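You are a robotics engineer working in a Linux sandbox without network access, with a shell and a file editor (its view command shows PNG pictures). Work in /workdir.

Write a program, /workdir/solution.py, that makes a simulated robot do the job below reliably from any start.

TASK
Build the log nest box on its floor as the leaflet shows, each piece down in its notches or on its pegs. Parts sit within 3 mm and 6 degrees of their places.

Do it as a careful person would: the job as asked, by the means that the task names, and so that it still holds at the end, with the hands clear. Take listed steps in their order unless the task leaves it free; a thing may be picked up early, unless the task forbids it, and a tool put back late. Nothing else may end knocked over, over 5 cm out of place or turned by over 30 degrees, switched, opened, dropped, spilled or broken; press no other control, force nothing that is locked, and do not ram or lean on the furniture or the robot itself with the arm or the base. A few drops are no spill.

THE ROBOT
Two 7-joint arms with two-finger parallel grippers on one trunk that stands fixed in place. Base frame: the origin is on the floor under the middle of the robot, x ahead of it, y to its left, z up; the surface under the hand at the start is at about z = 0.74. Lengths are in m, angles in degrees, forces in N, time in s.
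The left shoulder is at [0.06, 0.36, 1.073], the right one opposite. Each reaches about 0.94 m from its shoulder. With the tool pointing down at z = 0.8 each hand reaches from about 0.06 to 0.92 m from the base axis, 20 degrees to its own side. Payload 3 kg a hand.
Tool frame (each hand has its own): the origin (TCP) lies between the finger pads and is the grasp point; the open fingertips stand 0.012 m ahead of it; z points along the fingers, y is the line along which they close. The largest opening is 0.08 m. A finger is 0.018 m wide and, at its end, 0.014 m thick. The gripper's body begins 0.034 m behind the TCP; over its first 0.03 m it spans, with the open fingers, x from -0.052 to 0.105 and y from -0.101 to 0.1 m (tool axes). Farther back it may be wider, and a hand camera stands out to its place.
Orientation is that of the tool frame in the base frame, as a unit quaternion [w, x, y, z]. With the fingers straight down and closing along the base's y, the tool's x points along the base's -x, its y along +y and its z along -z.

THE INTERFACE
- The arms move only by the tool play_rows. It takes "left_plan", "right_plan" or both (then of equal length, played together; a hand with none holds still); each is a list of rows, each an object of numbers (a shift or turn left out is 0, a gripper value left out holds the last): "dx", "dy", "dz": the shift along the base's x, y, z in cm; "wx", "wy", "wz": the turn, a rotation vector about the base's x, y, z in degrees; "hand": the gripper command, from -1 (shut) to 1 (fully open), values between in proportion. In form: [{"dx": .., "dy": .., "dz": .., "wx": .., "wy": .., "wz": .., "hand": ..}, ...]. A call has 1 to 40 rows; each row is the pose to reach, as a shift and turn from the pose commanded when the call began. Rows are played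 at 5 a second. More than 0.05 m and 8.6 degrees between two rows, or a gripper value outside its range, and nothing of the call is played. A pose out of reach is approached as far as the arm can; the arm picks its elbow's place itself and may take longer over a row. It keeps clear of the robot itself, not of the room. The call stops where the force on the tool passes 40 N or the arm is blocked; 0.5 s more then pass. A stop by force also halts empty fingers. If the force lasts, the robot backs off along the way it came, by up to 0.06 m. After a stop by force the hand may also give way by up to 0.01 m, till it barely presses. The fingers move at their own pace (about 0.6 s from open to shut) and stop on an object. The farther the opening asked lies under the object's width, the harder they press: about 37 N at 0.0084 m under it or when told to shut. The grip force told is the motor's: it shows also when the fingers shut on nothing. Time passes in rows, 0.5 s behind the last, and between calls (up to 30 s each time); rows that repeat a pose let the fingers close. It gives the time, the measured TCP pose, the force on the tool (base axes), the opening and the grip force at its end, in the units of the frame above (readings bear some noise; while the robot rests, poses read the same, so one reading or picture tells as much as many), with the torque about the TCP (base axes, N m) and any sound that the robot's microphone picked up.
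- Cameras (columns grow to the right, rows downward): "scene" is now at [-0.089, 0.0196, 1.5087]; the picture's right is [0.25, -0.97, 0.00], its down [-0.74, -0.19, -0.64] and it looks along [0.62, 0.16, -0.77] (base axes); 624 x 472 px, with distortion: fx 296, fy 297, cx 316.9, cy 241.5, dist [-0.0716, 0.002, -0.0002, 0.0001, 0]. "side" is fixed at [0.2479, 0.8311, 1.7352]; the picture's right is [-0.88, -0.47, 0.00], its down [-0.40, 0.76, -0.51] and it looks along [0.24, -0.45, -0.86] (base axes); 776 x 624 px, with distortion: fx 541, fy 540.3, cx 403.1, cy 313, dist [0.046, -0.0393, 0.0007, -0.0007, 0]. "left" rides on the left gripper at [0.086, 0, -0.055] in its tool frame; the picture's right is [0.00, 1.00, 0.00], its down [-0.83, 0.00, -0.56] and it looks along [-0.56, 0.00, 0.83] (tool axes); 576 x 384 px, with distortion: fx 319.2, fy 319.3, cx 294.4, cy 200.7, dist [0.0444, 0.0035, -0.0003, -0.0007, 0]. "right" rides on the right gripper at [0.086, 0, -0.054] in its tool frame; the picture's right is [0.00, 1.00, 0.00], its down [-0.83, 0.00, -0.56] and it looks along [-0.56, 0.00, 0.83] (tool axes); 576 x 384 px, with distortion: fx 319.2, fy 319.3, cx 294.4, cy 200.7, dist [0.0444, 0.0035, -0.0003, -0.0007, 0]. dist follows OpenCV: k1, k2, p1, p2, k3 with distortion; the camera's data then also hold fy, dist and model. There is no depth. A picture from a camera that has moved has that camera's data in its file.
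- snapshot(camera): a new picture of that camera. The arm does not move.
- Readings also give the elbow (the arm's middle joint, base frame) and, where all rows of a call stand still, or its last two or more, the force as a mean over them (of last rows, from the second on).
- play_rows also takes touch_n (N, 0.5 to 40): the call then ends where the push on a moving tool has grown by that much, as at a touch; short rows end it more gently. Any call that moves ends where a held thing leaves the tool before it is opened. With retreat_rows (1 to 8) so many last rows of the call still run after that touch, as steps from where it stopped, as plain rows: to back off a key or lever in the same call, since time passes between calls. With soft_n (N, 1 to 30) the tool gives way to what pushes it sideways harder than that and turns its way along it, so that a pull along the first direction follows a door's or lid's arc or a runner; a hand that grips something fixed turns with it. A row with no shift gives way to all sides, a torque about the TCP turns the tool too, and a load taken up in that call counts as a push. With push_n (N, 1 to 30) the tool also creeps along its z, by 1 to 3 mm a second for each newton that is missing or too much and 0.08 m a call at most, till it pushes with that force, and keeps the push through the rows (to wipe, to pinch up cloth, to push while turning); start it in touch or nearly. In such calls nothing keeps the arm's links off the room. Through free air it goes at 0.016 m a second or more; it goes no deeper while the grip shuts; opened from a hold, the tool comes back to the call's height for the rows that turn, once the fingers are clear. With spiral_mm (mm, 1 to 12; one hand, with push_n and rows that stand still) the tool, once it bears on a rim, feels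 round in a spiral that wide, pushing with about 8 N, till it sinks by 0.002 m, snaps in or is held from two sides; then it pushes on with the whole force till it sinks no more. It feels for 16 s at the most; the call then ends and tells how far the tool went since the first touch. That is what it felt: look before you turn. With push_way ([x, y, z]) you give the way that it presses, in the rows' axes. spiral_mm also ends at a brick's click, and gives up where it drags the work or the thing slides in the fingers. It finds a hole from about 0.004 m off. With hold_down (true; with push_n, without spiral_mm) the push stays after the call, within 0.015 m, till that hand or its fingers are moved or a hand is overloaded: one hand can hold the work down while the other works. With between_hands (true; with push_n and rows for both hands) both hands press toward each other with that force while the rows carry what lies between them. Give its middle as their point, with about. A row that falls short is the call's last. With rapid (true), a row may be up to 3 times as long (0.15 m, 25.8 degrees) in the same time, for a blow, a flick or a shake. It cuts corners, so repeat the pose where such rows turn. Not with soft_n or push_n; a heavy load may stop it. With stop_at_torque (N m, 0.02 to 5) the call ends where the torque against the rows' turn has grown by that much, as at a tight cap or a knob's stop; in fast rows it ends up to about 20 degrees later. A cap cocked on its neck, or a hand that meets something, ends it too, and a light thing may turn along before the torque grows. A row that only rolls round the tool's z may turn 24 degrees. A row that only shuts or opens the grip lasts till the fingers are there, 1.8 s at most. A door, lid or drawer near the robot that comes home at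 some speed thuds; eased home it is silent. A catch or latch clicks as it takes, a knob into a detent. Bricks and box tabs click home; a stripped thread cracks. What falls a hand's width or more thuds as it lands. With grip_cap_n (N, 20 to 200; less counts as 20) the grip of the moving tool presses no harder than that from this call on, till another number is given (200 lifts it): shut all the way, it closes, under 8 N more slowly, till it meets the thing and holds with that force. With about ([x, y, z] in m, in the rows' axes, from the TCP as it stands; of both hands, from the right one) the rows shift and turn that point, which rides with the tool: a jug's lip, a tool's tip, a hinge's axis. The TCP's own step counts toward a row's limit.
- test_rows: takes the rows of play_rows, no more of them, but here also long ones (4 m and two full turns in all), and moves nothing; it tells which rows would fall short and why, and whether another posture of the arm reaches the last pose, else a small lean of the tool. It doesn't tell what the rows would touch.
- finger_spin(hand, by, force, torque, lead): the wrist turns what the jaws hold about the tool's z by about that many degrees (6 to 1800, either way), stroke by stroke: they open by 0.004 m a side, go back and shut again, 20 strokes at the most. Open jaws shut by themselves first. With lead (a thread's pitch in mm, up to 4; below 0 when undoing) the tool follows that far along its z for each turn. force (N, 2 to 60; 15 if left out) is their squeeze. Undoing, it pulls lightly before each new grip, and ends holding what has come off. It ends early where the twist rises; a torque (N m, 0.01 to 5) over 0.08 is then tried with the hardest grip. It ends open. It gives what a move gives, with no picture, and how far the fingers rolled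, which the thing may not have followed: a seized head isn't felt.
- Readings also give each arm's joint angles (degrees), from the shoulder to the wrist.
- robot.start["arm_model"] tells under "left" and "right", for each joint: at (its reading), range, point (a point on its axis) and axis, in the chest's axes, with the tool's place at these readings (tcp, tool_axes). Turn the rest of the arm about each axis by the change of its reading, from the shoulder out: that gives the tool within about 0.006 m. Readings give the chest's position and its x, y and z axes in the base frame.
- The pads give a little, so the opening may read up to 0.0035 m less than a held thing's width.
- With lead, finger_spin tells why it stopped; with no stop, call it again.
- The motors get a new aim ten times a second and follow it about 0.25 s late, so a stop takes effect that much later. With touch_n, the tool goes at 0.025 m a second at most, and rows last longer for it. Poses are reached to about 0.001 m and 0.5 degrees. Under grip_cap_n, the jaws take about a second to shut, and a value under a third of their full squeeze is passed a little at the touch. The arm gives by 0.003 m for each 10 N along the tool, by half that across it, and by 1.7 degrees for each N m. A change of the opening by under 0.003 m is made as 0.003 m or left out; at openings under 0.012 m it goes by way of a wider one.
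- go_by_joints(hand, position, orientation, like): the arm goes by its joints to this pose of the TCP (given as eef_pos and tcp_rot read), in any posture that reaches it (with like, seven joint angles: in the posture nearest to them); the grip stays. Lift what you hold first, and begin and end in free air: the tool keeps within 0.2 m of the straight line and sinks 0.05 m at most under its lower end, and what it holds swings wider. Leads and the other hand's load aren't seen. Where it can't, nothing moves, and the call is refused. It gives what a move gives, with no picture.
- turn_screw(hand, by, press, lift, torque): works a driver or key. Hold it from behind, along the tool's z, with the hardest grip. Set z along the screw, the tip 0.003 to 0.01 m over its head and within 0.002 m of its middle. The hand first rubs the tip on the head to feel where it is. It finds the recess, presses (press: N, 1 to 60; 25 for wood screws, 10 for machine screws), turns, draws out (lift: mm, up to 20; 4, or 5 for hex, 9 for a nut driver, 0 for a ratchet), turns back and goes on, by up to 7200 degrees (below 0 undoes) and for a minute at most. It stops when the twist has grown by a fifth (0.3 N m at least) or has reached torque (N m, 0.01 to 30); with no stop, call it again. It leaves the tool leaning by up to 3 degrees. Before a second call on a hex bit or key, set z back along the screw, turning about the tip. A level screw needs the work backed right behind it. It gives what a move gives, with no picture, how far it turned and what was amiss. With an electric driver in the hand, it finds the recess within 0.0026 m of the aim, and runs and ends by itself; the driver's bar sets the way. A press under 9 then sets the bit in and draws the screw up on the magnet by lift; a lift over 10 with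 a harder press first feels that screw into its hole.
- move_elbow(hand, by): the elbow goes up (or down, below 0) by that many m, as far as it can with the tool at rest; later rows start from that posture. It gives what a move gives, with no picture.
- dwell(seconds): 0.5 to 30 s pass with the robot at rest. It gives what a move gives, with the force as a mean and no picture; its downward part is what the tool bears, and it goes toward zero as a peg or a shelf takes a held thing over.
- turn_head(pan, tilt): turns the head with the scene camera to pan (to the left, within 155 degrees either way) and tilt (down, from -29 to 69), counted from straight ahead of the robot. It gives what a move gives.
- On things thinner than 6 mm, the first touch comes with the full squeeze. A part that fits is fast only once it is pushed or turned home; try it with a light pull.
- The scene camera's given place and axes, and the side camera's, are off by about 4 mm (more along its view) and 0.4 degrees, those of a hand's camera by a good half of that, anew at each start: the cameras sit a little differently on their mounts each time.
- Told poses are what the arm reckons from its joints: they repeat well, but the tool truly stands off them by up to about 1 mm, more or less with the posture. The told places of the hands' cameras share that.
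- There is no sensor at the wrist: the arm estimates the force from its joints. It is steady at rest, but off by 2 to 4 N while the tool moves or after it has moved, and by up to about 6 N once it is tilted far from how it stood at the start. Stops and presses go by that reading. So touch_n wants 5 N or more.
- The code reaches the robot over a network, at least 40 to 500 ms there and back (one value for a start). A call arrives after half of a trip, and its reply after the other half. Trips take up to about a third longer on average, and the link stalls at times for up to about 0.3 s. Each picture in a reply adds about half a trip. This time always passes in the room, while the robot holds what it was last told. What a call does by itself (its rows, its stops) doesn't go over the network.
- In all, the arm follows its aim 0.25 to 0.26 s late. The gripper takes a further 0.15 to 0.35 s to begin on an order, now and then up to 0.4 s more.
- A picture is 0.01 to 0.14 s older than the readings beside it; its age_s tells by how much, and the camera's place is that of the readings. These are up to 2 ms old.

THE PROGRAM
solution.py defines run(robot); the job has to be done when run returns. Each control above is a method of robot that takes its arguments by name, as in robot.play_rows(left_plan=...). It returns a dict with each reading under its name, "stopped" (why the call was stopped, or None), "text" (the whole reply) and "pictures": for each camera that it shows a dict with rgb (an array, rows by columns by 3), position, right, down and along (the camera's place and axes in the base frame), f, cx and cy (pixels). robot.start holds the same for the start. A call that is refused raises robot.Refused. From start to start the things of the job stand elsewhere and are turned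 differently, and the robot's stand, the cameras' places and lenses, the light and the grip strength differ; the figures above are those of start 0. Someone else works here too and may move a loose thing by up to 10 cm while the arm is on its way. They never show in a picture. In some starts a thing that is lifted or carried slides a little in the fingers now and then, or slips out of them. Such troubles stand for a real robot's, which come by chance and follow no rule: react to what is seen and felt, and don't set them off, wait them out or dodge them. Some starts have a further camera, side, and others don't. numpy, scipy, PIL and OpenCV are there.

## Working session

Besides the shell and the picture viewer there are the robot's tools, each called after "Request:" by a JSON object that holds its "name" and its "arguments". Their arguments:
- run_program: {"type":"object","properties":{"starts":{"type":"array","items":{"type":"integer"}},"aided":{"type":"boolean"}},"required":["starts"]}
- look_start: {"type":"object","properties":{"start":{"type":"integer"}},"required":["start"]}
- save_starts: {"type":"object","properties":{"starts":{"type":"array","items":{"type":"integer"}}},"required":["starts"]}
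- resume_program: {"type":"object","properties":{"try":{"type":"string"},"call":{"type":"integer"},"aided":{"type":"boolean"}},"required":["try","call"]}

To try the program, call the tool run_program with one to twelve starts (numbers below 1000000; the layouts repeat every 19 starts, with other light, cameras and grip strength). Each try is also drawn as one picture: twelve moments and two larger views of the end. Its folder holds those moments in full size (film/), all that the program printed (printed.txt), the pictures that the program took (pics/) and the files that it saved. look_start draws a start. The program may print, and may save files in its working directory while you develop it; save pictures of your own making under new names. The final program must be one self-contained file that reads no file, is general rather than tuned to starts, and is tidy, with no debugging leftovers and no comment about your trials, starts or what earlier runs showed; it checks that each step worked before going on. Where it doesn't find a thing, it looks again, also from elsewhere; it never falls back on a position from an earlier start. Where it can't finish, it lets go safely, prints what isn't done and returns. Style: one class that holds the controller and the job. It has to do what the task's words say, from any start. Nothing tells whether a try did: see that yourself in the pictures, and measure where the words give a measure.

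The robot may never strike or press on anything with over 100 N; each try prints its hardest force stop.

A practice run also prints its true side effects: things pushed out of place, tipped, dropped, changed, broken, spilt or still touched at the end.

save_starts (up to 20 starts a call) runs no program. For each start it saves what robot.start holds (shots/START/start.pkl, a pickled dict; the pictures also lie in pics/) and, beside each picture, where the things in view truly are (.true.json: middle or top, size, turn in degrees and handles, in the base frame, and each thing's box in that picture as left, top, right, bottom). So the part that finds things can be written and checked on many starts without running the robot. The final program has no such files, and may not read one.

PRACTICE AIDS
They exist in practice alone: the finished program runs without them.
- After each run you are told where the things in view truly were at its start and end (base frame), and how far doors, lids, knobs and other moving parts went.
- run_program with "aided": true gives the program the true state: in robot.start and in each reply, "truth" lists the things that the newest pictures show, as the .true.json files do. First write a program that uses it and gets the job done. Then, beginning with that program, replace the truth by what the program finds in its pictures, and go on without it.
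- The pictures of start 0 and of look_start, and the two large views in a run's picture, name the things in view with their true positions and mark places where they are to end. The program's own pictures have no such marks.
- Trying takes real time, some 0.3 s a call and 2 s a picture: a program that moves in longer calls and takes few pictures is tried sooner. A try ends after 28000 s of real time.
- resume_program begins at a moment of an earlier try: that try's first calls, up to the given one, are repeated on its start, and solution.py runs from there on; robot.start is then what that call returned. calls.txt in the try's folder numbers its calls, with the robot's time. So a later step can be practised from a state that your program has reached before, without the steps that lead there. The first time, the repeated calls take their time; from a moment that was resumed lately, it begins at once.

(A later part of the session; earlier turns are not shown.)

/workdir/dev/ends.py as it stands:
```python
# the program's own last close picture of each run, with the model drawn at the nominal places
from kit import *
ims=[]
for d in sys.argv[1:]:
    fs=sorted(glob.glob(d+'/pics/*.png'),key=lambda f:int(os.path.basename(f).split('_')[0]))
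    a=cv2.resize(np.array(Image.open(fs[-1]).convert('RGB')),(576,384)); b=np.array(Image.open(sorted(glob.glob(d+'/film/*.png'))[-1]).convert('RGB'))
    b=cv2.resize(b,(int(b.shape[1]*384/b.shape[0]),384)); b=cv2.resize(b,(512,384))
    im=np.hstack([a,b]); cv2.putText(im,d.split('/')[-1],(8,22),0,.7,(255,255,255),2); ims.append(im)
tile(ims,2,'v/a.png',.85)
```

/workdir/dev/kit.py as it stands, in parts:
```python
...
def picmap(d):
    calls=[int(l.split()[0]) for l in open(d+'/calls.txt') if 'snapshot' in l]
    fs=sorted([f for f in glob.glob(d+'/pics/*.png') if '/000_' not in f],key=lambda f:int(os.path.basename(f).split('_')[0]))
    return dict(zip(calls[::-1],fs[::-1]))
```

Request:
{"name": "run_program", "arguments": {"starts": [208,209,210,211,212,213,214,215,216,217,218,227]}}

```text
start 208: the program ran to its end; ended at 1511 s after 668 calls; force stops 0; side effects: none; picture: runs/068_start208/film.png
truly, at the start (base frame, m): nest box floor middle [0.568, 0.19, 0.755], turned 168.0 degrees; long notched log middle [0.435, 0.414, 0.751], turned -95.0 degrees; long notched log middle [0.494, 0.45, 0.751], turned -89.0 degrees; short notched log middle [0.438, -0.011, 0.751], turned -86.0 degrees; short notched log middle [0.512, -0.016, 0.751], turned -89.0 degrees; long notched log middle [0.543, 0.416, 0.751], turned -93.0 degrees; long notched log middle [0.592, 0.416, 0.751], turned -90.0 degrees; short notched log middle [0.589, -0.279, 0.751], turned 0.0 degrees; short notched log middle [0.809, -0.061, 0.751], turned -87.0 degrees; long notched log middle [0.64, 0.422, 0.751], turned -86.0 degrees; long notched log middle [0.69, 0.427, 0.751], turned -93.0 degrees; short notched log middle [0.629, -0.1, 0.751], turned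 86.0 degrees; short notched log middle [0.702, -0.03, 0.751], turned -83.0 degrees; long notched log middle [0.74, 0.435, 0.751], turned -90.0 degrees; long notched log middle [0.871, 0.445, 0.751], turned 94.0 degrees; holed gable middle [0.523, -0.167, 0.771], turned 128.0 degrees
truly, at the end (base frame, m): nest box floor middle [0.568, 0.19, 0.755], turned 168.0 degrees; long notched log middle [0.578, 0.237, 0.771], turned 168.0 degrees; long notched log middle [0.578, 0.237, 0.838], turned -12.0 degrees; short notched log middle [0.504, 0.204, 0.782], turned -102.0 degrees; short notched log middle [0.633, 0.177, 0.782], turned -102.0 degrees; long notched log middle [0.559, 0.143, 0.815], turned 168.0 degrees; long notched log middle [0.559, 0.143, 0.771], turned 168.0 degrees; short notched log middle [0.504, 0.204, 0.804], turned 78.0 degrees; short notched log middle [0.504, 0.204, 0.827], turned -102.0 degrees; long notched log middle [0.578, 0.237, 0.793], turned -12.0 degrees; long notched log middle [0.559, 0.143, 0.793], turned 168.0 degrees; short notched log middle [0.633, 0.177, 0.827], turned 78.0 degrees; short notched log middle [0.633, 0.177, 0.804], turned -102.0 degrees; long notched log middle [0.578, 0.237, 0.815], turned 168.0 degrees; long notched log middle [0.558, 0.143, 0.838], turned -12.0 degrees; holed gable middle [0.633, 0.177, 0.869], turned -12.0 degrees
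Piece 4: the short log left the fingers.
Piece 10: the left fingers did not close on their part.
Piece 12: the short log left the fingers.
Piece 13: the long log left the fingers.
Piece 14: the long log left the fingers.
The nest box is built.

start 209: the program ran to its end; ended at 1484 s after 615 calls; force stops 0; side effects: none; picture: runs/068_start209/film.png
truly, at the start (base frame, m): nest box floor middle [0.543, 0.223, 0.755], turned -179.0 degrees; long notched log middle [0.367, 0.389, 0.751], turned -95.0 degrees; long notched log middle [0.43, 0.433, 0.751], turned -92.0 degrees; short notched log middle [0.413, 0.009, 0.751], turned 53.0 degrees; short notched log middle [0.758, -0.043, 0.751], turned -83.0 degrees; long notched log middle [0.482, 0.431, 0.751], turned -84.0 degrees; long notched log middle [0.538, 0.452, 0.751], turned -87.0 degrees; short notched log middle [0.5, 0.0, 0.751], turned 93.0 degrees; short notched log middle [0.562, -0.006, 0.751], turned -94.0 degrees; long notched log middle [0.585, 0.435, 0.751], turned -90.0 degrees; long notched log middle [0.636, 0.469, 0.751], turned 81.0 degrees; short notched log middle [0.513, -0.269, 0.751], turned -1.0 degrees; short notched log middle [0.621, 0.003, 0.751], turned -98.0 degrees; long notched log middle [0.685, 0.435, 0.751], turned -90.0 degrees; long notched log middle [0.767, 0.409, 0.751], turned 116.0 degrees; holed gable middle [0.468, -0.116, 0.771], turned -88.0 degrees
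truly, at the end (base frame, m): nest box floor middle [0.543, 0.223, 0.755], turned -179.0 degrees; long notched log middle [0.544, 0.175, 0.838], turned -179.0 degrees; long notched log middle [0.542, 0.271, 0.771], turned -179.0 degrees; short notched log middle [0.477, 0.222, 0.782], turned 91.0 degrees; short notched log middle [0.477, 0.222, 0.827], turned -89.0 degrees; long notched log middle [0.544, 0.175, 0.771], turned -179.0 degrees; long notched log middle [0.542, 0.271, 0.793], turned 1.0 degrees; short notched log middle [0.609, 0.224, 0.782], turned 91.0 degrees; short notched log middle [0.477, 0.222, 0.804], turned -89.0 degrees; long notched log middle [0.544, 0.175, 0.815], turned 1.0 degrees; long notched log middle [0.542, 0.271, 0.815], turned 1.0 degrees; short notched log middle [0.609, 0.224, 0.827], turned -89.0 degrees; short notched log middle [0.609, 0.225, 0.804], turned -89.0 degrees; long notched log middle [0.544, 0.175, 0.793], turned -179.0 degrees; long notched log middle [0.543, 0.271, 0.838], turned -179.0 degrees; holed gable middle [0.609, 0.224, 0.869], turned -179.0 degrees
Piece 13: the long log left the fingers.
Piece 13: the long log left the fingers.
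Piece 14: the long log does not lie as expected.
Piece 14: the long log does not lie as expected.
Piece 18: the roof left the fingers.
The nest box is built.

start 210: the program ran to its end; ended at 938 s after 390 calls; force stops 0; side effects: none; picture: runs/068_start210/film.png
truly, at the start (base frame, m): nest box floor middle [0.532, 0.249, 0.755], turned -4.0 degrees; long notched log middle [0.432, 0.498, 0.751], turned -94.0 degrees; long notched log middle [0.485, 0.485, 0.751], turned -90.0 degrees; short notched log middle [0.432, 0.02, 0.751], turned -85.0 degrees; short notched log middle [0.485, 0.021, 0.751], turned -85.0 degrees; long notched log middle [0.534, 0.482, 0.751], turned -87.0 degrees; long notched log middle [0.585, 0.485, 0.751], turned -90.0 degrees; short notched log middle [0.535, 0.049, 0.751], turned -89.0 degrees; short notched log middle [0.592, 0.04, 0.751], turned -91.0 degrees; long notched log middle [0.628, 0.529, 0.751], turned -89.0 degrees; long notched log middle [0.687, 0.453, 0.751], turned -91.0 degrees; short notched log middle [0.635, 0.035, 0.751], turned -90.0 degrees; short notched log middle [0.69, 0.004, 0.751], turned -81.0 degrees; long notched log middle [0.768, 0.474, 0.751], turned 82.0 degrees; long notched log middle [0.786, 0.631, 0.751], turned -168.0 degrees; holed gable middle [0.63, -0.245, 0.771], turned -129.0 degrees
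truly, at the end (base frame, m): nest box floor middle [0.532, 0.249, 0.755], turned -4.0 degrees; long notched log middle [0.529, 0.201, 0.793], turned 176.0 degrees; long notched log middle [0.536, 0.297, 0.815], turned 176.0 degrees; short notched log middle [0.598, 0.244, 0.804], turned -94.0 degrees; short notched log middle [0.467, 0.253, 0.782], turned -94.0 degrees; long notched log middle [0.529, 0.201, 0.815], turned -4.0 degrees; long notched log middle [0.536, 0.297, 0.838], turned 176.0 degrees; short notched log middle [0.598, 0.244, 0.782], turned -94.0 degrees; short notched log middle [0.467, 0.254, 0.827], turned -94.0 degrees; long notched log middle [0.529, 0.201, 0.838], turned 176.0 degrees; long notched log middle [0.536, 0.297, 0.771], turned 176.0 degrees; short notched log middle [0.599, 0.244, 0.827], turned -94.0 degrees; short notched log middle [0.467, 0.254, 0.804], turned -94.0 degrees; long notched log middle [0.529, 0.201, 0.771], turned -4.0 degrees; long notched log middle [0.536, 0.297, 0.793], turned 176.0 degrees; holed gable middle [0.467, 0.254, 0.869], turned -4.0 degrees
The nest box is built.

start 211: the program ran to its end; ended at 971 s after 457 calls; force stops 1, the hardest at 40 N; side effects: none; picture: runs/068_start211/film.png
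truly, at the start (base frame, m): nest box floor middle [0.573, 0.088, 0.755], turned -6.0 degrees; long notched log middle [0.425, 0.402, 0.751], turned -94.0 degrees; long notched log middle [0.484, 0.337, 0.751], turned -94.0 degrees; short notched log middle [0.48, -0.073, 0.751], turned -12.0 degrees; short notched log middle [0.414, 0.09, 0.751], turned 94.0 degrees; long notched log middle [0.539, 0.344, 0.751], turned -89.0 degrees; long notched log middle [0.585, 0.335, 0.751], turned -90.0 degrees; short notched log middle [0.709, -0.126, 0.751], turned -112.0 degrees; short notched log middle [0.592, -0.144, 0.751], turned -89.0 degrees; long notched log middle [0.636, 0.301, 0.751], turned -93.0 degrees; long notched log middle [0.687, 0.334, 0.751], turned -87.0 degrees; short notched log middle [0.635, -0.115, 0.751], turned -90.0 degrees; short notched log middle [0.844, -0.183, 0.751], turned 118.0 degrees; long notched log middle [0.741, 0.343, 0.751], turned -87.0 degrees; long notched log middle [0.804, 0.32, 0.751], turned -89.0 degrees; holed gable middle [0.55, -0.283, 0.771], turned -85.0 degrees
truly, at the end (base frame, m): nest box floor middle [0.573, 0.088, 0.755], turned -6.0 degrees; long notched log middle [0.568, 0.04, 0.771], turned 174.0 degrees; long notched log middle [0.578, 0.135, 0.771], turned 174.0 degrees; short notched log middle [0.508, 0.095, 0.782], turned 84.0 degrees; short notched log middle [0.639, 0.081, 0.782], turned 84.0 degrees; long notched log middle [0.568, 0.04, 0.815], turned -6.0 degrees; long notched log middle [0.577, 0.136, 0.838], turned -6.0 degrees; short notched log middle [0.638, 0.081, 0.804], turned -96.0 degrees; short notched log middle [0.638, 0.081, 0.827], turned -96.0 degrees; long notched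 log middle [0.578, 0.135, 0.793], turned -6.0 degrees; long notched log middle [0.568, 0.04, 0.793], turned -6.0 degrees; short notched log middle [0.507, 0.095, 0.804], turned -96.0 degrees; short notched log middle [0.507, 0.095, 0.827], turned -96.0 degrees; long notched log middle [0.578, 0.136, 0.815], turned -6.0 degrees; long notched log middle [0.568, 0.041, 0.838], turned -6.0 degrees; holed gable middle [0.507, 0.095, 0.869], turned -6.0 degrees
Piece 15: the right fingers did not close on their part.
The nest box is built.

start 212: the program ran to its end; ended at 1060 s after 428 calls; force stops 0; side effects: none; picture: runs/068_start212/film.png
truly, at the start (base frame, m): nest box floor middle [0.585, 0.262, 0.755], turned 175.0 degrees; long notched log middle [0.414, 0.359, 0.751], turned 81.0 degrees; long notched log middle [0.473, 0.512, 0.751], turned -91.0 degrees; short notched log middle [0.421, 0.118, 0.751], turned -88.0 degrees; short notched log middle [0.479, 0.024, 0.751], turned -89.0 degrees; long notched log middle [0.517, 0.469, 0.751], turned -88.0 degrees; long notched log middle [0.584, 0.49, 0.751], turned -95.0 degrees; short notched log middle [0.531, 0.043, 0.751], turned -95.0 degrees; short notched log middle [0.585, 0.073, 0.751], turned -89.0 degrees; long notched log middle [0.639, 0.47, 0.751], turned -89.0 degrees; long notched log middle [0.685, 0.485, 0.751], turned -90.0 degrees; short notched log middle [0.663, 0.039, 0.751], turned -71.0 degrees; short notched log middle [0.798, -0.004, 0.751], turned -96.0 degrees; long notched log middle [0.759, 0.425, 0.751], turned -106.0 degrees; long notched log middle [0.62, 0.638, 0.751], turned 163.0 degrees; holed gable middle [0.451, -0.179, 0.771],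 turned -158.0 degrees
truly, at the end (base frame, m): nest box floor middle [0.585, 0.262, 0.755], turned 175.0 degrees; long notched log middle [0.589, 0.31, 0.771], turned -4.0 degrees; long notched log middle [0.581, 0.214, 0.838], turned 175.0 degrees; short notched log middle [0.651, 0.257, 0.782], turned -95.0 degrees; short notched log middle [0.651, 0.257, 0.827], turned -95.0 degrees; long notched log middle [0.589, 0.31, 0.838], turned -5.0 degrees; long notched log middle [0.582, 0.214, 0.771], turned 175.0 degrees; short notched log middle [0.52, 0.267, 0.804], turned -95.0 degrees; short notched log middle [0.651, 0.257, 0.804], turned -95.0 degrees; long notched log middle [0.59, 0.31, 0.815], turned -4.0 degrees; long notched log middle [0.582, 0.214, 0.815], turned 176.0 degrees; short notched log middle [0.52, 0.267, 0.782], turned -94.0 degrees; short notched log middle [0.52, 0.267, 0.827], turned -95.0 degrees; long notched log middle [0.589, 0.31, 0.793], turned 176.0 degrees; long notched log middle [0.582, 0.214, 0.793], turned 176.0 degrees; holed gable middle [0.651, 0.257, 0.869], turned 175.0 degrees
Piece 7: the left fingers did not close on their part.
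The nest box is built.

start 213: the program ran to its end; ended at 860 s after 377 calls; force stops 0; side effects: none; picture: runs/068_start213/film.png
truly, at the start (base frame, m): nest box floor middle [0.431, 0.179, 0.755], turned -173.0 degrees; long notched log middle [0.331, 0.463, 0.751], turned -88.0 degrees; long notched log middle [0.413, 0.445, 0.751], turned -86.0 degrees; short notched log middle [0.341, -0.038, 0.751], turned -88.0 degrees; short notched log middle [0.395, -0.045, 0.751], turned -91.0 degrees; long notched log middle [0.402, 0.306, 0.751], turned 1.0 degrees; long notched log middle [0.49, 0.451, 0.751], turned -94.0 degrees; short notched log middle [0.441, -0.03, 0.751], turned -91.0 degrees; short notched log middle [0.485, -0.015, 0.751], turned -90.0 degrees; long notched log middle [0.543, 0.43, 0.751], turned -91.0 degrees; long notched log middle [0.585, 0.435, 0.751], turned -90.0 degrees; short notched log middle [0.533, -0.024, 0.751], turned -94.0 degrees; short notched log middle [0.61, 0.02, 0.751], turned -104.0 degrees; long notched log middle [0.635, 0.435, 0.751], turned -90.0 degrees; long notched log middle [0.763, 0.546, 0.751], turned 149.0 degrees; holed gable middle [0.428, -0.264, 0.771], turned 60.0 degrees
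truly, at the end (base frame, m): nest box floor middle [0.431, 0.179, 0.755], turned -173.0 degrees; long notched log middle [0.424, 0.227, 0.838], turned -173.0 degrees; long notched log middle [0.425, 0.227, 0.771], turned -173.0 degrees; short notched log middle [0.497, 0.187, 0.782], turned -83.0 degrees; short notched log middle [0.497, 0.187, 0.804], turned -83.0 degrees; long notched log middle [0.437, 0.131, 0.771], turned 7.0 degrees; long notched log middle [0.425, 0.227, 0.793], turned -173.0 degrees; short notched log middle [0.496, 0.188, 0.827], turned -83.0 degrees; short notched log middle [0.365, 0.171, 0.827], turned -83.0 degrees; long notched log middle [0.436, 0.132, 0.838], turned -173.0 degrees; long notched log middle [0.425, 0.227, 0.815], turned -173.0 degrees; short notched log middle [0.366, 0.171, 0.804], turned -83.0 degrees; short notched log middle [0.366, 0.171, 0.782], turned -83.0 degrees; long notched log middle [0.437, 0.132, 0.815], turned -173.0 degrees; long notched log middle [0.437, 0.131, 0.793], turned -173.0 degrees; holed gable middle [0.496, 0.187, 0.869], turned -173.0 degrees
The nest box is built.

start 214: the program ran to its end; ended at 992 s after 432 calls; force stops 0; side effects: none; picture: runs/068_start214/film.png
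truly, at the start (base frame, m): nest box floor middle [0.54, 0.119, 0.755], turned 169.0 degrees; long notched log middle [0.418, 0.331, 0.751], turned -88.0 degrees; long notched log middle [0.485, 0.335, 0.751], turned -90.0 degrees; short notched log middle [0.441, -0.156, 0.751], turned -92.0 degrees; short notched log middle [0.493, -0.118, 0.751], turned -87.0 degrees; long notched log middle [0.535, 0.335, 0.751], turned -90.0 degrees; long notched log middle [0.585, 0.335, 0.751], turned -90.0 degrees; short notched log middle [0.544, -0.124, 0.751], turned -89.0 degrees; short notched log middle [0.6, -0.129, 0.751], turned 78.0 degrees; long notched log middle [0.635, 0.335, 0.751], turned -90.0 degrees; long notched log middle [0.674, 0.434, 0.751], turned 90.0 degrees; short notched log middle [0.732, -0.076, 0.751], turned 8.0 degrees; short notched log middle [0.802, -0.214, 0.751], turned 84.0 degrees; long notched log middle [0.734, 0.328, 0.751], turned -88.0 degrees; long notched log middle [0.903, 0.352, 0.751], turned 90.0 degrees; holed gable middle [0.436, -0.328, 0.771], turned -17.0 degrees
truly, at the end (base frame, m): nest box floor middle [0.54, 0.119, 0.755], turned 169.0 degrees; long notched log middle [0.549, 0.166, 0.771], turned -11.0 degrees; long notched log middle [0.531, 0.072, 0.771], turned -11.0 degrees; short notched log middle [0.606, 0.106, 0.827], turned -101.0 degrees; short notched log middle [0.605, 0.106, 0.804], turned -101.0 degrees; long notched log middle [0.549, 0.165, 0.793], turned -11.0 degrees; long notched log middle [0.532, 0.071, 0.793], turned -11.0 degrees; short notched log middle [0.476, 0.131, 0.804], turned -101.0 degrees; short notched log middle [0.476, 0.131, 0.782], turned 79.0 degrees; long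 notched log middle [0.549, 0.166, 0.815], turned 169.0 degrees; long notched log middle [0.532, 0.071, 0.815], turned 169.0 degrees; short notched log middle [0.605, 0.106, 0.782], turned 79.0 degrees; short notched log middle [0.476, 0.131, 0.827], turned 79.0 degrees; long notched log middle [0.55, 0.166, 0.838], turned -11.0 degrees; long notched log middle [0.532, 0.071, 0.838], turned 169.0 degrees; holed gable middle [0.476, 0.131, 0.869], turned -11.0 degrees
Piece 4: the right hand met something.
The nest box is built.

start 215: the program ran to its end; ended at 1293 s after 522 calls; force stops 0; side effects: none; picture: runs/068_start215/film.png
truly, at the start (base frame, m): nest box floor middle [0.531, 0.176, 0.755], turned -175.0 degrees; long notched log middle [0.422, 0.382, 0.751], turned -83.0 degrees; long notched log middle [0.483, 0.389, 0.751], turned -85.0 degrees; short notched log middle [0.481, -0.032, 0.751], turned -82.0 degrees; short notched log middle [0.51, -0.327, 0.751], turned -21.0 degrees; long notched log middle [0.531, 0.4, 0.751], turned -90.0 degrees; long notched log middle [0.591, 0.395, 0.751], turned -91.0 degrees; short notched log middle [0.539, -0.042, 0.751], turned -94.0 degrees; short notched log middle [0.593, -0.055, 0.751], turned -93.0 degrees; long notched log middle [0.635, 0.385, 0.751], turned -90.0 degrees; long notched log middle [0.686, 0.364, 0.751], turned 95.0 degrees; short notched log middle [0.641, -0.026, 0.751], turned -88.0 degrees; short notched log middle [0.689, -0.063, 0.751], turned -93.0 degrees; long notched log middle [0.634, 0.536, 0.751], turned -179.0 degrees; long notched log middle [0.798, 0.391, 0.751], turned 58.0 degrees; holed gable middle [0.596, -0.171, 0.771], turned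 -89.0 degrees
truly, at the end (base frame, m): nest box floor middle [0.531, 0.176, 0.755], turned -175.0 degrees; long notched log middle [0.536, 0.128, 0.838], turned 5.0 degrees; long notched log middle [0.527, 0.224, 0.838], turned 5.0 degrees; short notched log middle [0.466, 0.17, 0.782], turned -85.0 degrees; short notched log middle [0.597, 0.182, 0.827], turned -85.0 degrees; long notched log middle [0.528, 0.223, 0.793], turned 5.0 degrees; long notched log middle [0.527, 0.224, 0.815], turned 5.0 degrees; short notched log middle [0.466, 0.17, 0.804], turned -85.0 degrees; short notched log middle [0.597, 0.181, 0.782], turned -85.0 degrees; long notched log middle [0.536, 0.128, 0.815], turned -175.0 degrees; long notched log middle [0.536, 0.128, 0.793], turned 5.0 degrees; short notched log middle [0.598, 0.182, 0.804], turned -85.0 degrees; short notched log middle [0.466, 0.17, 0.827], turned -85.0 degrees; long notched log middle [0.535, 0.128, 0.771], turned -175.0 degrees; long notched log middle [0.527, 0.224, 0.771], turned 5.0 degrees; holed gable middle [0.597, 0.182, 0.869], turned -175.0 degrees
Piece 1: the left hand met something.
Piece 4: the short log left the fingers.
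Piece 11: the short log left the fingers.
The nest box is built.

start 216: the program ran to its end; ended at 938 s after 394 calls; force stops 0; side effects: none; picture: runs/068_start216/film.png
truly, at the start (base frame, m): nest box floor middle [0.404, 0.238, 0.755], turned 91.0 degrees; long notched log middle [0.262, 0.513, 0.751], turned -91.0 degrees; long notched log middle [0.321, 0.486, 0.751], turned -91.0 degrees; short notched log middle [0.263, 0.102, 0.751], turned 102.0 degrees; short notched log middle [0.318, 0.022, 0.751], turned -91.0 degrees; long notched log middle [0.368, 0.477, 0.751], turned -92.0 degrees; long notched log middle [0.436, 0.498, 0.751], turned -91.0 degrees; short notched log middle [0.395, -0.268, 0.751], turned 3.0 degrees; short notched log middle [0.41, 0.023, 0.751], turned -63.0 degrees; long notched log middle [0.483, 0.507, 0.751], turned -86.0 degrees; long notched log middle [0.532, 0.424, 0.751], turned -91.0 degrees; short notched log middle [0.485, 0.035, 0.751], turned -90.0 degrees; short notched log middle [0.535, 0.035, 0.751], turned -90.0 degrees; long notched log middle [0.591, 0.466, 0.751], turned -78.0 degrees; long notched log middle [0.683, 0.452, 0.751], turned 84.0 degrees; holed gable middle [0.66, -0.174, 0.771], turned -91.0 degrees
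truly, at the end (base frame, m): nest box floor middle [0.404, 0.238, 0.755], turned 91.0 degrees; long notched log middle [0.453, 0.239, 0.838], turned -89.0 degrees; long notched log middle [0.357, 0.237, 0.815], turned 91.0 degrees; short notched log middle [0.403, 0.304, 0.827], turned 1.0 degrees; short notched log middle [0.406, 0.172, 0.827], turned -179.0 degrees; long notched log middle [0.452, 0.239, 0.815], turned -89.0 degrees; long notched log middle [0.453, 0.239, 0.793], turned 91.0 degrees; short notched log middle [0.403, 0.304, 0.804], turned 1.0 degrees; short notched log middle [0.406, 0.172, 0.782], turned 1.0 degrees; long notched log middle [0.357, 0.237, 0.793], turned 91.0 degrees; long notched log middle [0.452, 0.239, 0.771], turned 91.0 degrees; short notched log middle [0.403, 0.304, 0.782], turned 1.0 degrees; short notched log middle [0.406, 0.172, 0.804], turned 1.0 degrees; long notched log middle [0.356, 0.237, 0.771], turned -89.0 degrees; long notched log middle [0.357, 0.237, 0.838], turned -89.0 degrees; holed gable middle [0.404, 0.304, 0.869], turned -89.0 degrees
The nest box is built.

start 217: the program ran to its end; ended at 992 s after 437 calls; force stops 0; side effects: none; picture: runs/068_start217/film.png
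truly, at the start (base frame, m): nest box floor middle [0.597, 0.281, 0.755], turned -174.0 degrees; long notched log middle [0.425, 0.551, 0.751], turned -81.0 degrees; long notched log middle [0.497, 0.534, 0.751], turned -90.0 degrees; short notched log middle [0.425, 0.168, 0.751], turned 79.0 degrees; short notched log middle [0.531, 0.073, 0.751], turned -77.0 degrees; long notched log middle [0.535, 0.535, 0.751], turned -90.0 degrees; long notched log middle [0.628, 0.496, 0.751], turned -88.0 degrees; short notched log middle [0.715, -0.156, 0.751], turned -29.0 degrees; short notched log middle [0.592, 0.077, 0.751], turned -90.0 degrees; long notched log middle [0.754, 0.706, 0.751], turned 84.0 degrees; long notched log middle [0.696, 0.55, 0.751], turned -85.0 degrees; short notched log middle [0.637, 0.067, 0.751], turned -88.0 degrees; short notched log middle [0.707, 0.088, 0.751], turned -83.0 degrees; long notched log middle [0.605, 0.706, 0.751], turned -9.0 degrees; long notched log middle [0.876, 0.629, 0.751], turned 98.0 degrees; holed gable middle [0.531, -0.073, 0.771], turned -61.0 degrees
truly, at the end (base frame, m): nest box floor middle [0.597, 0.281, 0.755], turned -174.0 degrees; long notched log middle [0.592, 0.328, 0.793], turned -174.0 degrees; long notched log middle [0.603, 0.233, 0.838], turned -174.0 degrees; short notched log middle [0.663, 0.287, 0.782], turned 96.0 degrees; short notched log middle [0.532, 0.273, 0.782], turned -84.0 degrees; long notched log middle [0.592, 0.328, 0.838], turned -174.0 degrees; long notched log middle [0.602, 0.233, 0.771], turned -174.0 degrees; short notched log middle [0.663, 0.288, 0.827], turned -84.0 degrees; short notched log middle [0.532, 0.273, 0.827], turned -84.0 degrees; long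 notched log middle [0.602, 0.233, 0.815], turned 6.0 degrees; long notched log middle [0.603, 0.233, 0.793], turned -174.0 degrees; short notched log middle [0.663, 0.288, 0.804], turned -84.0 degrees; short notched log middle [0.531, 0.273, 0.804], turned -84.0 degrees; long notched log middle [0.592, 0.328, 0.771], turned 6.0 degrees; long notched log middle [0.592, 0.328, 0.815], turned 6.0 degrees; holed gable middle [0.663, 0.287, 0.869], turned -174.0 degrees
Piece 3: the left hand met something.
The nest box is built.

start 218: the program ran to its end; ended at 911 s after 416 calls; force stops 0; side effects: none; picture: runs/068_start218/film.png
truly, at the start (base frame, m): nest box floor middle [0.5, 0.134, 0.755], turned -169.0 degrees; long notched log middle [0.373, 0.391, 0.751], turned -84.0 degrees; long notched log middle [0.438, 0.349, 0.751], turned -95.0 degrees; short notched log middle [0.359, -0.166, 0.751], turned 101.0 degrees; short notched log middle [0.495, -0.216, 0.751], turned 175.0 degrees; long notched log middle [0.513, 0.394, 0.751], turned -102.0 degrees; long notched log middle [0.788, 0.367, 0.751], turned -86.0 degrees; short notched log middle [0.456, -0.058, 0.751], turned -62.0 degrees; short notched log middle [0.544, -0.062, 0.751], turned -88.0 degrees; long notched log middle [0.587, 0.382, 0.751], turned -94.0 degrees; long notched log middle [0.639, 0.389, 0.751], turned -91.0 degrees; short notched log middle [0.585, -0.065, 0.751], turned -90.0 degrees; short notched log middle [0.644, -0.066, 0.751], turned -101.0 degrees; long notched log middle [0.68, 0.371, 0.751], turned -89.0 degrees; long notched log middle [0.732, 0.402, 0.751], turned -93.0 degrees; holed gable middle [0.54, -0.269, 0.771], turned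 -92.0 degrees
truly, at the end (base frame, m): nest box floor middle [0.5, 0.134, 0.755], turned -169.0 degrees; long notched log middle [0.509, 0.087, 0.815], turned 11.0 degrees; long notched log middle [0.509, 0.087, 0.771], turned 11.0 degrees; short notched log middle [0.565, 0.146, 0.782], turned 101.0 degrees; short notched log middle [0.565, 0.146, 0.827], turned -79.0 degrees; long notched log middle [0.491, 0.181, 0.771], turned -169.0 degrees; long notched log middle [0.491, 0.182, 0.838], turned 11.0 degrees; short notched log middle [0.435, 0.122, 0.782], turned -79.0 degrees; short notched log middle [0.565, 0.146, 0.804], turned -79.0 degrees; long notched log middle [0.509, 0.087, 0.793], turned -170.0 degrees; long notched log middle [0.509, 0.087, 0.838], turned -169.0 degrees; short notched log middle [0.435, 0.122, 0.827], turned -80.0 degrees; short notched log middle [0.435, 0.122, 0.804], turned -79.0 degrees; long notched log middle [0.491, 0.181, 0.815], turned -169.0 degrees; long notched log middle [0.491, 0.181, 0.793], turned -169.0 degrees; holed gable middle [0.565, 0.147, 0.869], turned 11.0 degrees
Piece 8: the short log left the fingers.
The nest box is built.

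start 227: the program ran to its end; ended at 1000 s after 444 calls; force stops 0; side effects: none; picture: runs/068_start227/film.png
truly, at the start (base frame, m): nest box floor middle [0.568, 0.19, 0.755], turned 168.0 degrees; long notched log middle [0.435, 0.414, 0.751], turned -95.0 degrees; long notched log middle [0.494, 0.45, 0.751], turned -89.0 degrees; short notched log middle [0.438, -0.011, 0.751], turned -86.0 degrees; short notched log middle [0.512, -0.016, 0.751], turned -89.0 degrees; long notched log middle [0.543, 0.416, 0.751], turned -93.0 degrees; long notched log middle [0.592, 0.416, 0.751], turned -90.0 degrees; short notched log middle [0.589, -0.279, 0.751], turned 0.0 degrees; short notched log middle [0.809, -0.061, 0.751], turned -87.0 degrees; long notched log middle [0.64, 0.422, 0.751], turned -86.0 degrees; long notched log middle [0.69, 0.427, 0.751], turned -93.0 degrees; short notched log middle [0.629, -0.1, 0.751], turned 86.0 degrees; short notched log middle [0.702, -0.03, 0.751], turned -83.0 degrees; long notched log middle [0.74, 0.435, 0.751], turned -90.0 degrees; long notched log middle [0.871, 0.445, 0.751], turned 94.0 degrees; holed gable middle [0.523, -0.167, 0.771], turned 128.0 degrees
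truly, at the end (base frame, m): nest box floor middle [0.568, 0.19, 0.755], turned 168.0 degrees; long notched log middle [0.578, 0.237, 0.771], turned 168.0 degrees; long notched log middle [0.578, 0.238, 0.815], turned 169.0 degrees; short notched log middle [0.504, 0.204, 0.782], turned -102.0 degrees; short notched log middle [0.633, 0.177, 0.782], turned -102.0 degrees; long notched log middle [0.559, 0.144, 0.793], turned -12.0 degrees; long notched log middle [0.559, 0.143, 0.771], turned 168.0 degrees; short notched log middle [0.504, 0.204, 0.804], turned 78.0 degrees; short notched log middle [0.504, 0.204, 0.827], turned -101.0 degrees; long notched log middle [0.579, 0.238, 0.793], turned -12.0 degrees; long notched log middle [0.559, 0.144, 0.815], turned 168.0 degrees; short notched log middle [0.633, 0.178, 0.827], turned 78.0 degrees; short notched log middle [0.633, 0.177, 0.804], turned -102.0 degrees; long notched log middle [0.578, 0.238, 0.838], turned 169.0 degrees; long notched log middle [0.559, 0.144, 0.838], turned 169.0 degrees; holed gable middle [0.633, 0.178, 0.869], turned -12.0 degrees
The nest box is built.
```

```bash
cd /workdir && python dev/ends.py runs/068_* && grep -n -i -E "stop|force" runs/068_start211/calls.txt | head; head -5 runs/068_start211/calls.txt | cut -c1-300; cat dev/t56.py dev/t57.py
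```

```text
1 2.4 s play_rows
2 6.9 s play_rows
3 7.0 s snapshot
4 9.9 s play_rows
5 10.0 s snapshot
# hook-free run: list pictures with the tool's place, marking those after which a survey begins
from kit import *
d=sys.argv[1]; PM=picmap(d); a,b=int(sys.argv[2]),int(sys.argv[3])
for n in sorted(PM):
    if a<=n<=b:
        v=loadview(PM[n]); T=v.told@inv(CAMT); print(n,v.hand[0],T[:3,3].round(3),'yaw %.0f'%heading(T@DOWN),end=' | ')
from kit import *
d=sys.argv[1]; PM=picmap(d); ims=[]
for n in map(int,sys.argv[2:]):
    im=load(PM[n])['rgb'].copy(); cv2.putText(im,str(n),(8,22),0,.7,(255,255,255),2); ims.append(im)
tile(ims,3,'v/a.png',.9)
```

View /workdir/v/a.png

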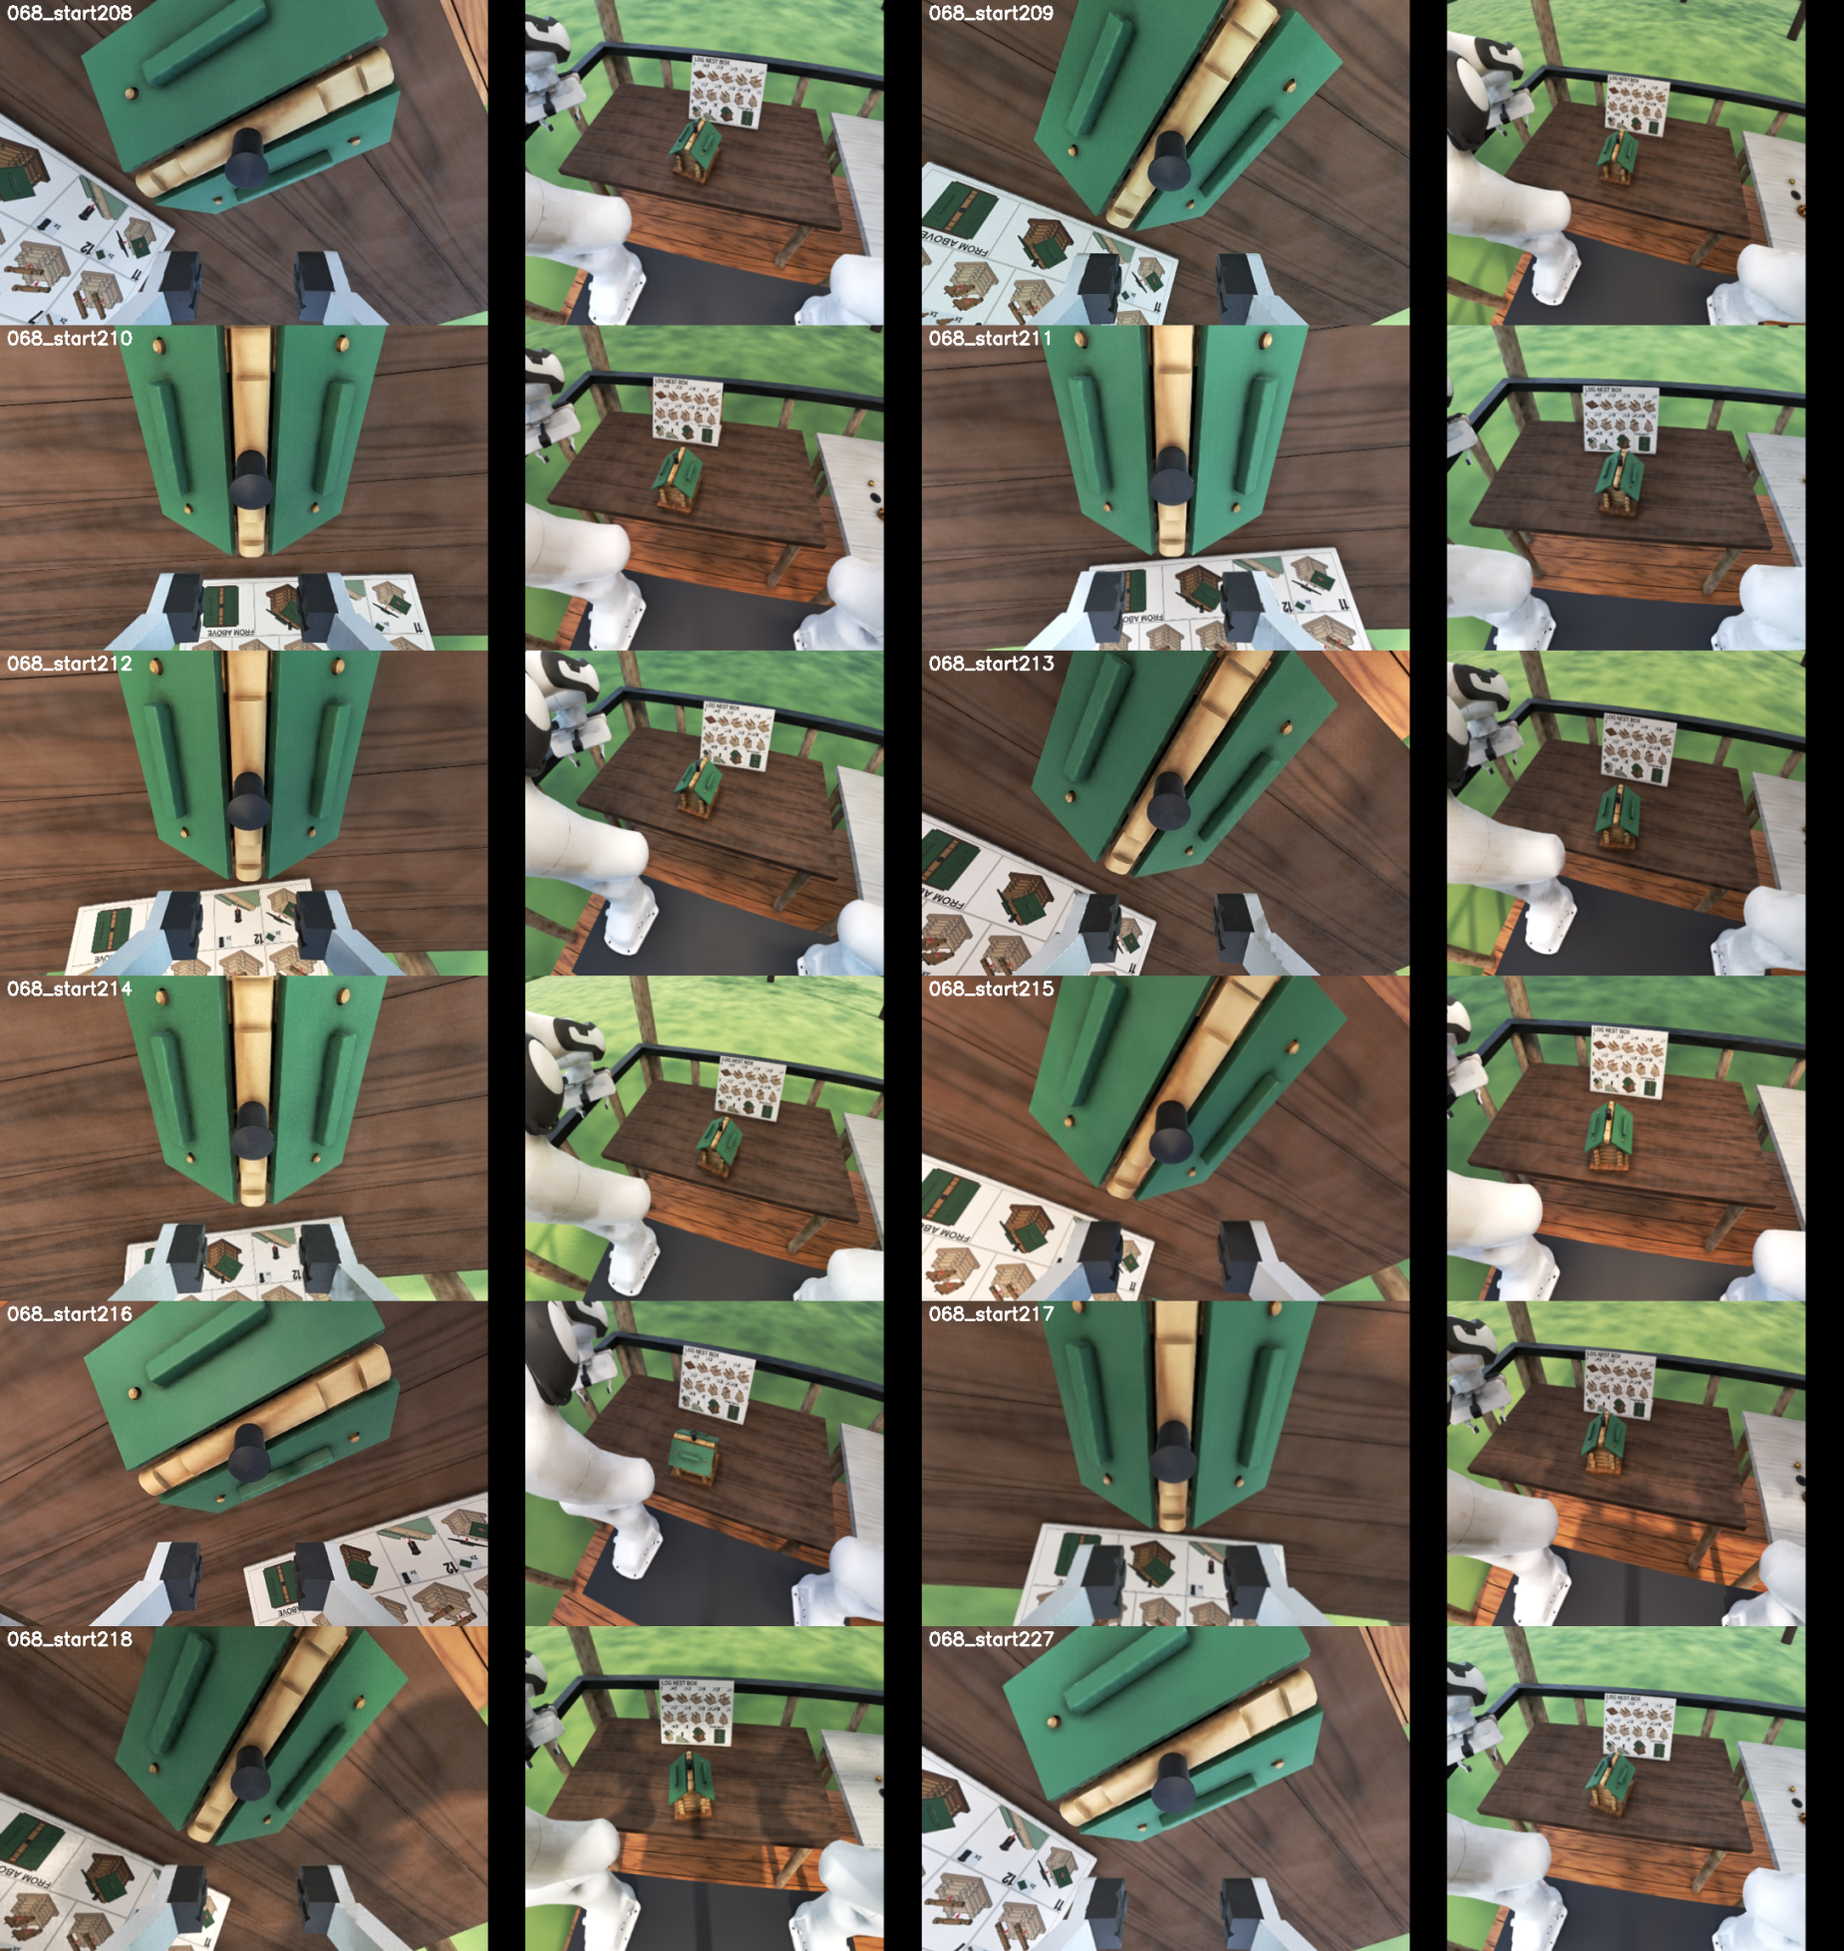

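```bash
cd /workdir && python dev/t56.py runs/068_start211 290 360; echo; sed -n 290,360p runs/068_start211/calls.txt | tr '\n' ';'; echo; grep -n "did not close" solution.py
```

```text
292 l [0.56  0.135 0.912] yaw -6 | 294 l [0.561 0.136 0.864] yaw -6 | 298 l [0.563 0.137 0.931] yaw -6 | 301 l [0.804 0.391 0.841] yaw -89 | 307 l [0.527 0.043 0.914] yaw -6 | 309 l [0.528 0.043 0.868] yaw -6 | 313 l [0.495 0.046 0.928] yaw -6 | 315 l [0.598 0.161 1.048] yaw -108 | 317 l [0.524 0.023 1.049] yaw 52 | 322 r [ 0.552 -0.285  0.881] yaw 5 | 331 l [0.343 0.614 1.08 ] yaw 42 | 333 l [0.44  0.359 1.079] yaw -0 | 335 l [0.338 0.071 1.08 ] yaw -46 | 337 l [ 0.617 -0.015  1.08 ] yaw -34 | 339 l [0.716 0.218 1.08 ] yaw -12 | 341 l [0.721 0.475 1.08 ] yaw 10 | 343 l [0.628 0.714 1.079] yaw 32 | 346 r [ 0.344 -0.616  1.08 ] yaw -42 | 348 r [ 0.442 -0.361  1.08 ] yaw 0 | 350 r [ 0.339 -0.073  1.08 ] yaw 46 | 352 r [0.617 0.013 1.08 ] yaw 34 | 354 r [ 0.716 -0.221  1.08 ] yaw 12 | 356 r [ 0.722 -0.478  1.08 ] yaw -10 | 358 r [ 0.63  -0.716  1.081] yaw -32 | 
290 628.9 s play_rows;291 632.6 s play_rows;292 632.6 s snapshot;293 635.7 s play_rows;294 635.8 s snapshot;295 639.3 s play_rows;296 640.9 s play_rows;297 643.0 s play_rows;298 643.1 s snapshot;299 643.5 s test_rows;300 647.3 s play_rows;301 647.3 s snapshot;302 651.8 s play_rows;303 653.1 s play_rows;304 654.7 s play_rows;305 656.9 s play_rows;306 661.2 s play_rows;307 661.3 s snapshot;308 664.4 s play_rows;309 664.5 s snapshot;310 668.1 s play_rows;311 669.7 s play_rows;312 671.8 s play_rows;313 671.9 s snapshot;314 676.0 s play_rows;315 676.1 s snapshot;316 681.5 s play_rows;317 681.5 s snapshot;318 686.8 s play_rows;319 688.3 s go_by_joints;320 688.5 s test_rows;321 692.4 s play_rows;322 692.4 s snapshot;323 696.9 s play_rows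;324 698.4 s play_rows;325 699.7 s play_rows;326 700.4 s play_rows;327 702.0 s play_rows;328 704.9 s play_rows;329 708.2 s play_rows;330 709.2 s play_rows;331 709.2 s snapshot;332 711.4 s play_rows;333 711.5 s snapshot;334 713.9 s play_rows;335 713.9 s snapshot;336 716.3 s play_rows;337 716.4 s snapshot;338 719.3 s play_rows;339 719.4 s snapshot;340 721.5 s play_rows;341 721.6 s snapshot;342 723.8 s play_rows;343 723.8 s snapshot;344 726.2 s play_rows;345 727.2 s play_rows;346 727.2 s snapshot;347 729.6 s play_rows;348 729.6 s snapshot;349 732.0 s play_rows;350 732.1 s snapshot;351 734.6 s play_rows;352 734.7 s snapshot;353 737.0 s play_rows;354 737.1 s snapshot;355 739.4 s play_rows;356 739.5 s snapshot;357 741.8 s play_rows;358 741.9 s snapshot;359 761.9 s test_rows;360 764.6 s play_rows;
1458:            raise RuntimeError(f"the {hand} fingers did not close on their part")
```

```bash
cd /workdir && sed -n 1405,1500p solution.py; python dev/t56.py runs/068_start211 360 380; python dev/t57.py runs/068_start211 322 348 354 $(python - <<'E'
import sys; sys.path.insert(0,'dev')
from kit import *
PM=picmap('runs/068_start211'); print(*[n for n in sorted(PM) if n>358][:3])
E
)
```

```text
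        piece = self.pieces_to_come()[0]
        standing, grown = without(self.loose, *fallen), self.house + [piece] + self.fixtures
        hemmed = [part for part in standing if distance(part, self.house[0]) < 0.3
                  and self.effort(part, grown) > min(self.effort(part, self.fixtures) + 3, HOPELESS / 2)]
        urgent = [part for part in hemmed if part.kind == piece.kind][:1]
        for part in without(hemmed, *urgent):
            if plan := self.plan_aside(part) or self.plan_access([part]):
                return plan
        for parts in (urgent, [part for part in standing if part.kind == piece.kind]):
            if plan := self.plan_building(parts, piece) or self.plan_access(parts):
                return plan
        raise RuntimeError(f"found no {piece.kind} that a hand can get at")

    # ------------------------------------------------------------ handling

    def lenience(self):
        """By how much the checks by eye ease after setbacks, since poor light may be to blame."""
        return 0.04 * min(self.setbacks, 4)

    def confirm(self, hand, part):
        """Looks whether a loose part and its neighbours lie as they should, and corrects the part's pose."""
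        views, others = [self.look(hand)], without(self.scene(), part)
        fit(views, [([part], leeway(part))], self.scene(), (12, 8, 5, 3, 2, 2))
        rolled = likeness(views, changed(part, pose=part.pose @ frame(roll=90)), others) if part.kind in LOGS else 0
        if likeness(views, part, others) < max(0.6 - self.lenience(), rolled - 0.04):
            raise RuntimeError(f"the {part.kind} does not lie as expected")
        if part.kind == "long log" and peg_likeness(views, part.pose, others) > 0.32 + self.lenience() / 2:
            raise RuntimeError("the long log shows the ridge's peg")
        for other in without(self.loose, part):
            share, amount = agreement([shrunk(views[0])], other, self.scene())
            if amount > 30 and share < 0.35 - 3 * self.lenience():
                raise RuntimeError(f"a {other.kind} is no longer where it was")

    def reach(self, hand, tool, opening):
        """Goes along the fingers to the pose, ready to stop at a touch."""
        self.reaching = Record(hand=hand, opening=opening)
        self.play(hand, [backed(tool, way) for way in range(85, -1, -5)], touch_n=8)
        if apart(self.tool(hand), tool)[0] > 3.5 * MM:
            raise RuntimeError(f"the {hand} hand met something")

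    def approach(self, plan):
        """Brings the fingers to the plan's part, after a close look at it."""
        plan.part.pose = plan.start
        self.travel(plan.hand, backed(plan.start @ plan.grip, 90), plan.opening)
        self.confirm(plan.hand, plan.part)
        self.reach(plan.hand, plan.part.pose @ plan.grip, plan.opening)

    def squeeze(self, hand, width):
        """Shuts the fingers, with a halt just short of the part so that they meet it gently."""
        self.set_fingers(hand, width + 3)
        shut = self.set_fingers(hand, 0) or self.set_fingers(hand, 0)
        if not shut or abs(self.width(hand) - width) > 1 + width / 10:
            raise RuntimeError(f"the {hand} fingers did not close on their part")

    def drift_inwards(self, plan):
        """Level shifts that lead a part away from the table's rim while it is lifted, as far as there is room."""
        tool, cloud = self.tool(plan.hand), cloud_of(self.scene())
        boxes = np.vstack([hand_boxes(0, plan.width), load_boxes(plan)])
        path = np.outer(BACKING * MM, -tool[:3, 2])
        lifted, wanted = cloud_of([plan.part]).mean(0) + path[-1], min(6, gap_to(cloud, tool, boxes) - 1)
        shifts = [frame(yaw=yaw)[:3, 0] * length for length in (0, 0.02, 0.04, 0.06) for yaw in range(0, 360, 30)]
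        shifts.sort(key=lambda shift: 0.3 * norm(shift) - self.inland(lifted + shift))
        for shift, heights in product(takewhile(norm, shifts), ((9, 52), (18, 74), (32, 90))):
            drift = np.outer(ramp(BACKING, *heights), shift)
            steps = np.linspace((path + drift)[:-1], (path + drift)[1:], 4).reshape(-1, 3)
            if all(gap_to(cloud, frame(*step) @ tool, boxes) > wanted for step in steps):
                return drift
        return 0

    def pick(self, plan):
        """Takes the plan's part up. One that lies askew may be wedged, so it is drawn straight up."""
        self.approach(plan)
        self.squeeze(plan.hand, plan.width)
        self.loose, self.held = without(self.loose, plan.part), plan
        if askew(plan.part):
            self.withdraw(plan.hand, UP)
        else:
            self.withdraw(plan.hand, drift=self.drift_inwards(plan))

    def sight(self):
        """Measures how the held part sits in the fingers, and gives the picture."""
        plan = self.held
        view, tool = self.look(plan.hand), self.tool(plan.hand)
        plan.part.pose = tool @ inv(plan.grip)
        fit_held(shrunk(view), plan.part, tool)
        plan.seat = inv(plan.part.pose) @ tool
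        return view

    def sight_house(self):
        """Measures, in one picture, both the held part and where the house stands, unless a roof hides that."""
        views, part = [self.sight()], self.held.part
        if agreement([shrunk(views[0])], part, [])[0] < (0.3 if part.kind == "chimney" else 0.44) - self.lenience():
            raise RuntimeError(f"the {part.kind} does not sit in the fingers as it should")
        if part.kind == "roof":
            return
361 r [ 0.568 -0.4    0.881] yaw 6 | 367 r [0.639 0.08  0.959] yaw 84 | 369 r [0.64  0.08  0.913] yaw 84 | 373 r [0.638 0.079 0.981] yaw 84 | 376 r [ 0.552 -0.285  0.881] yaw 5 | 
```

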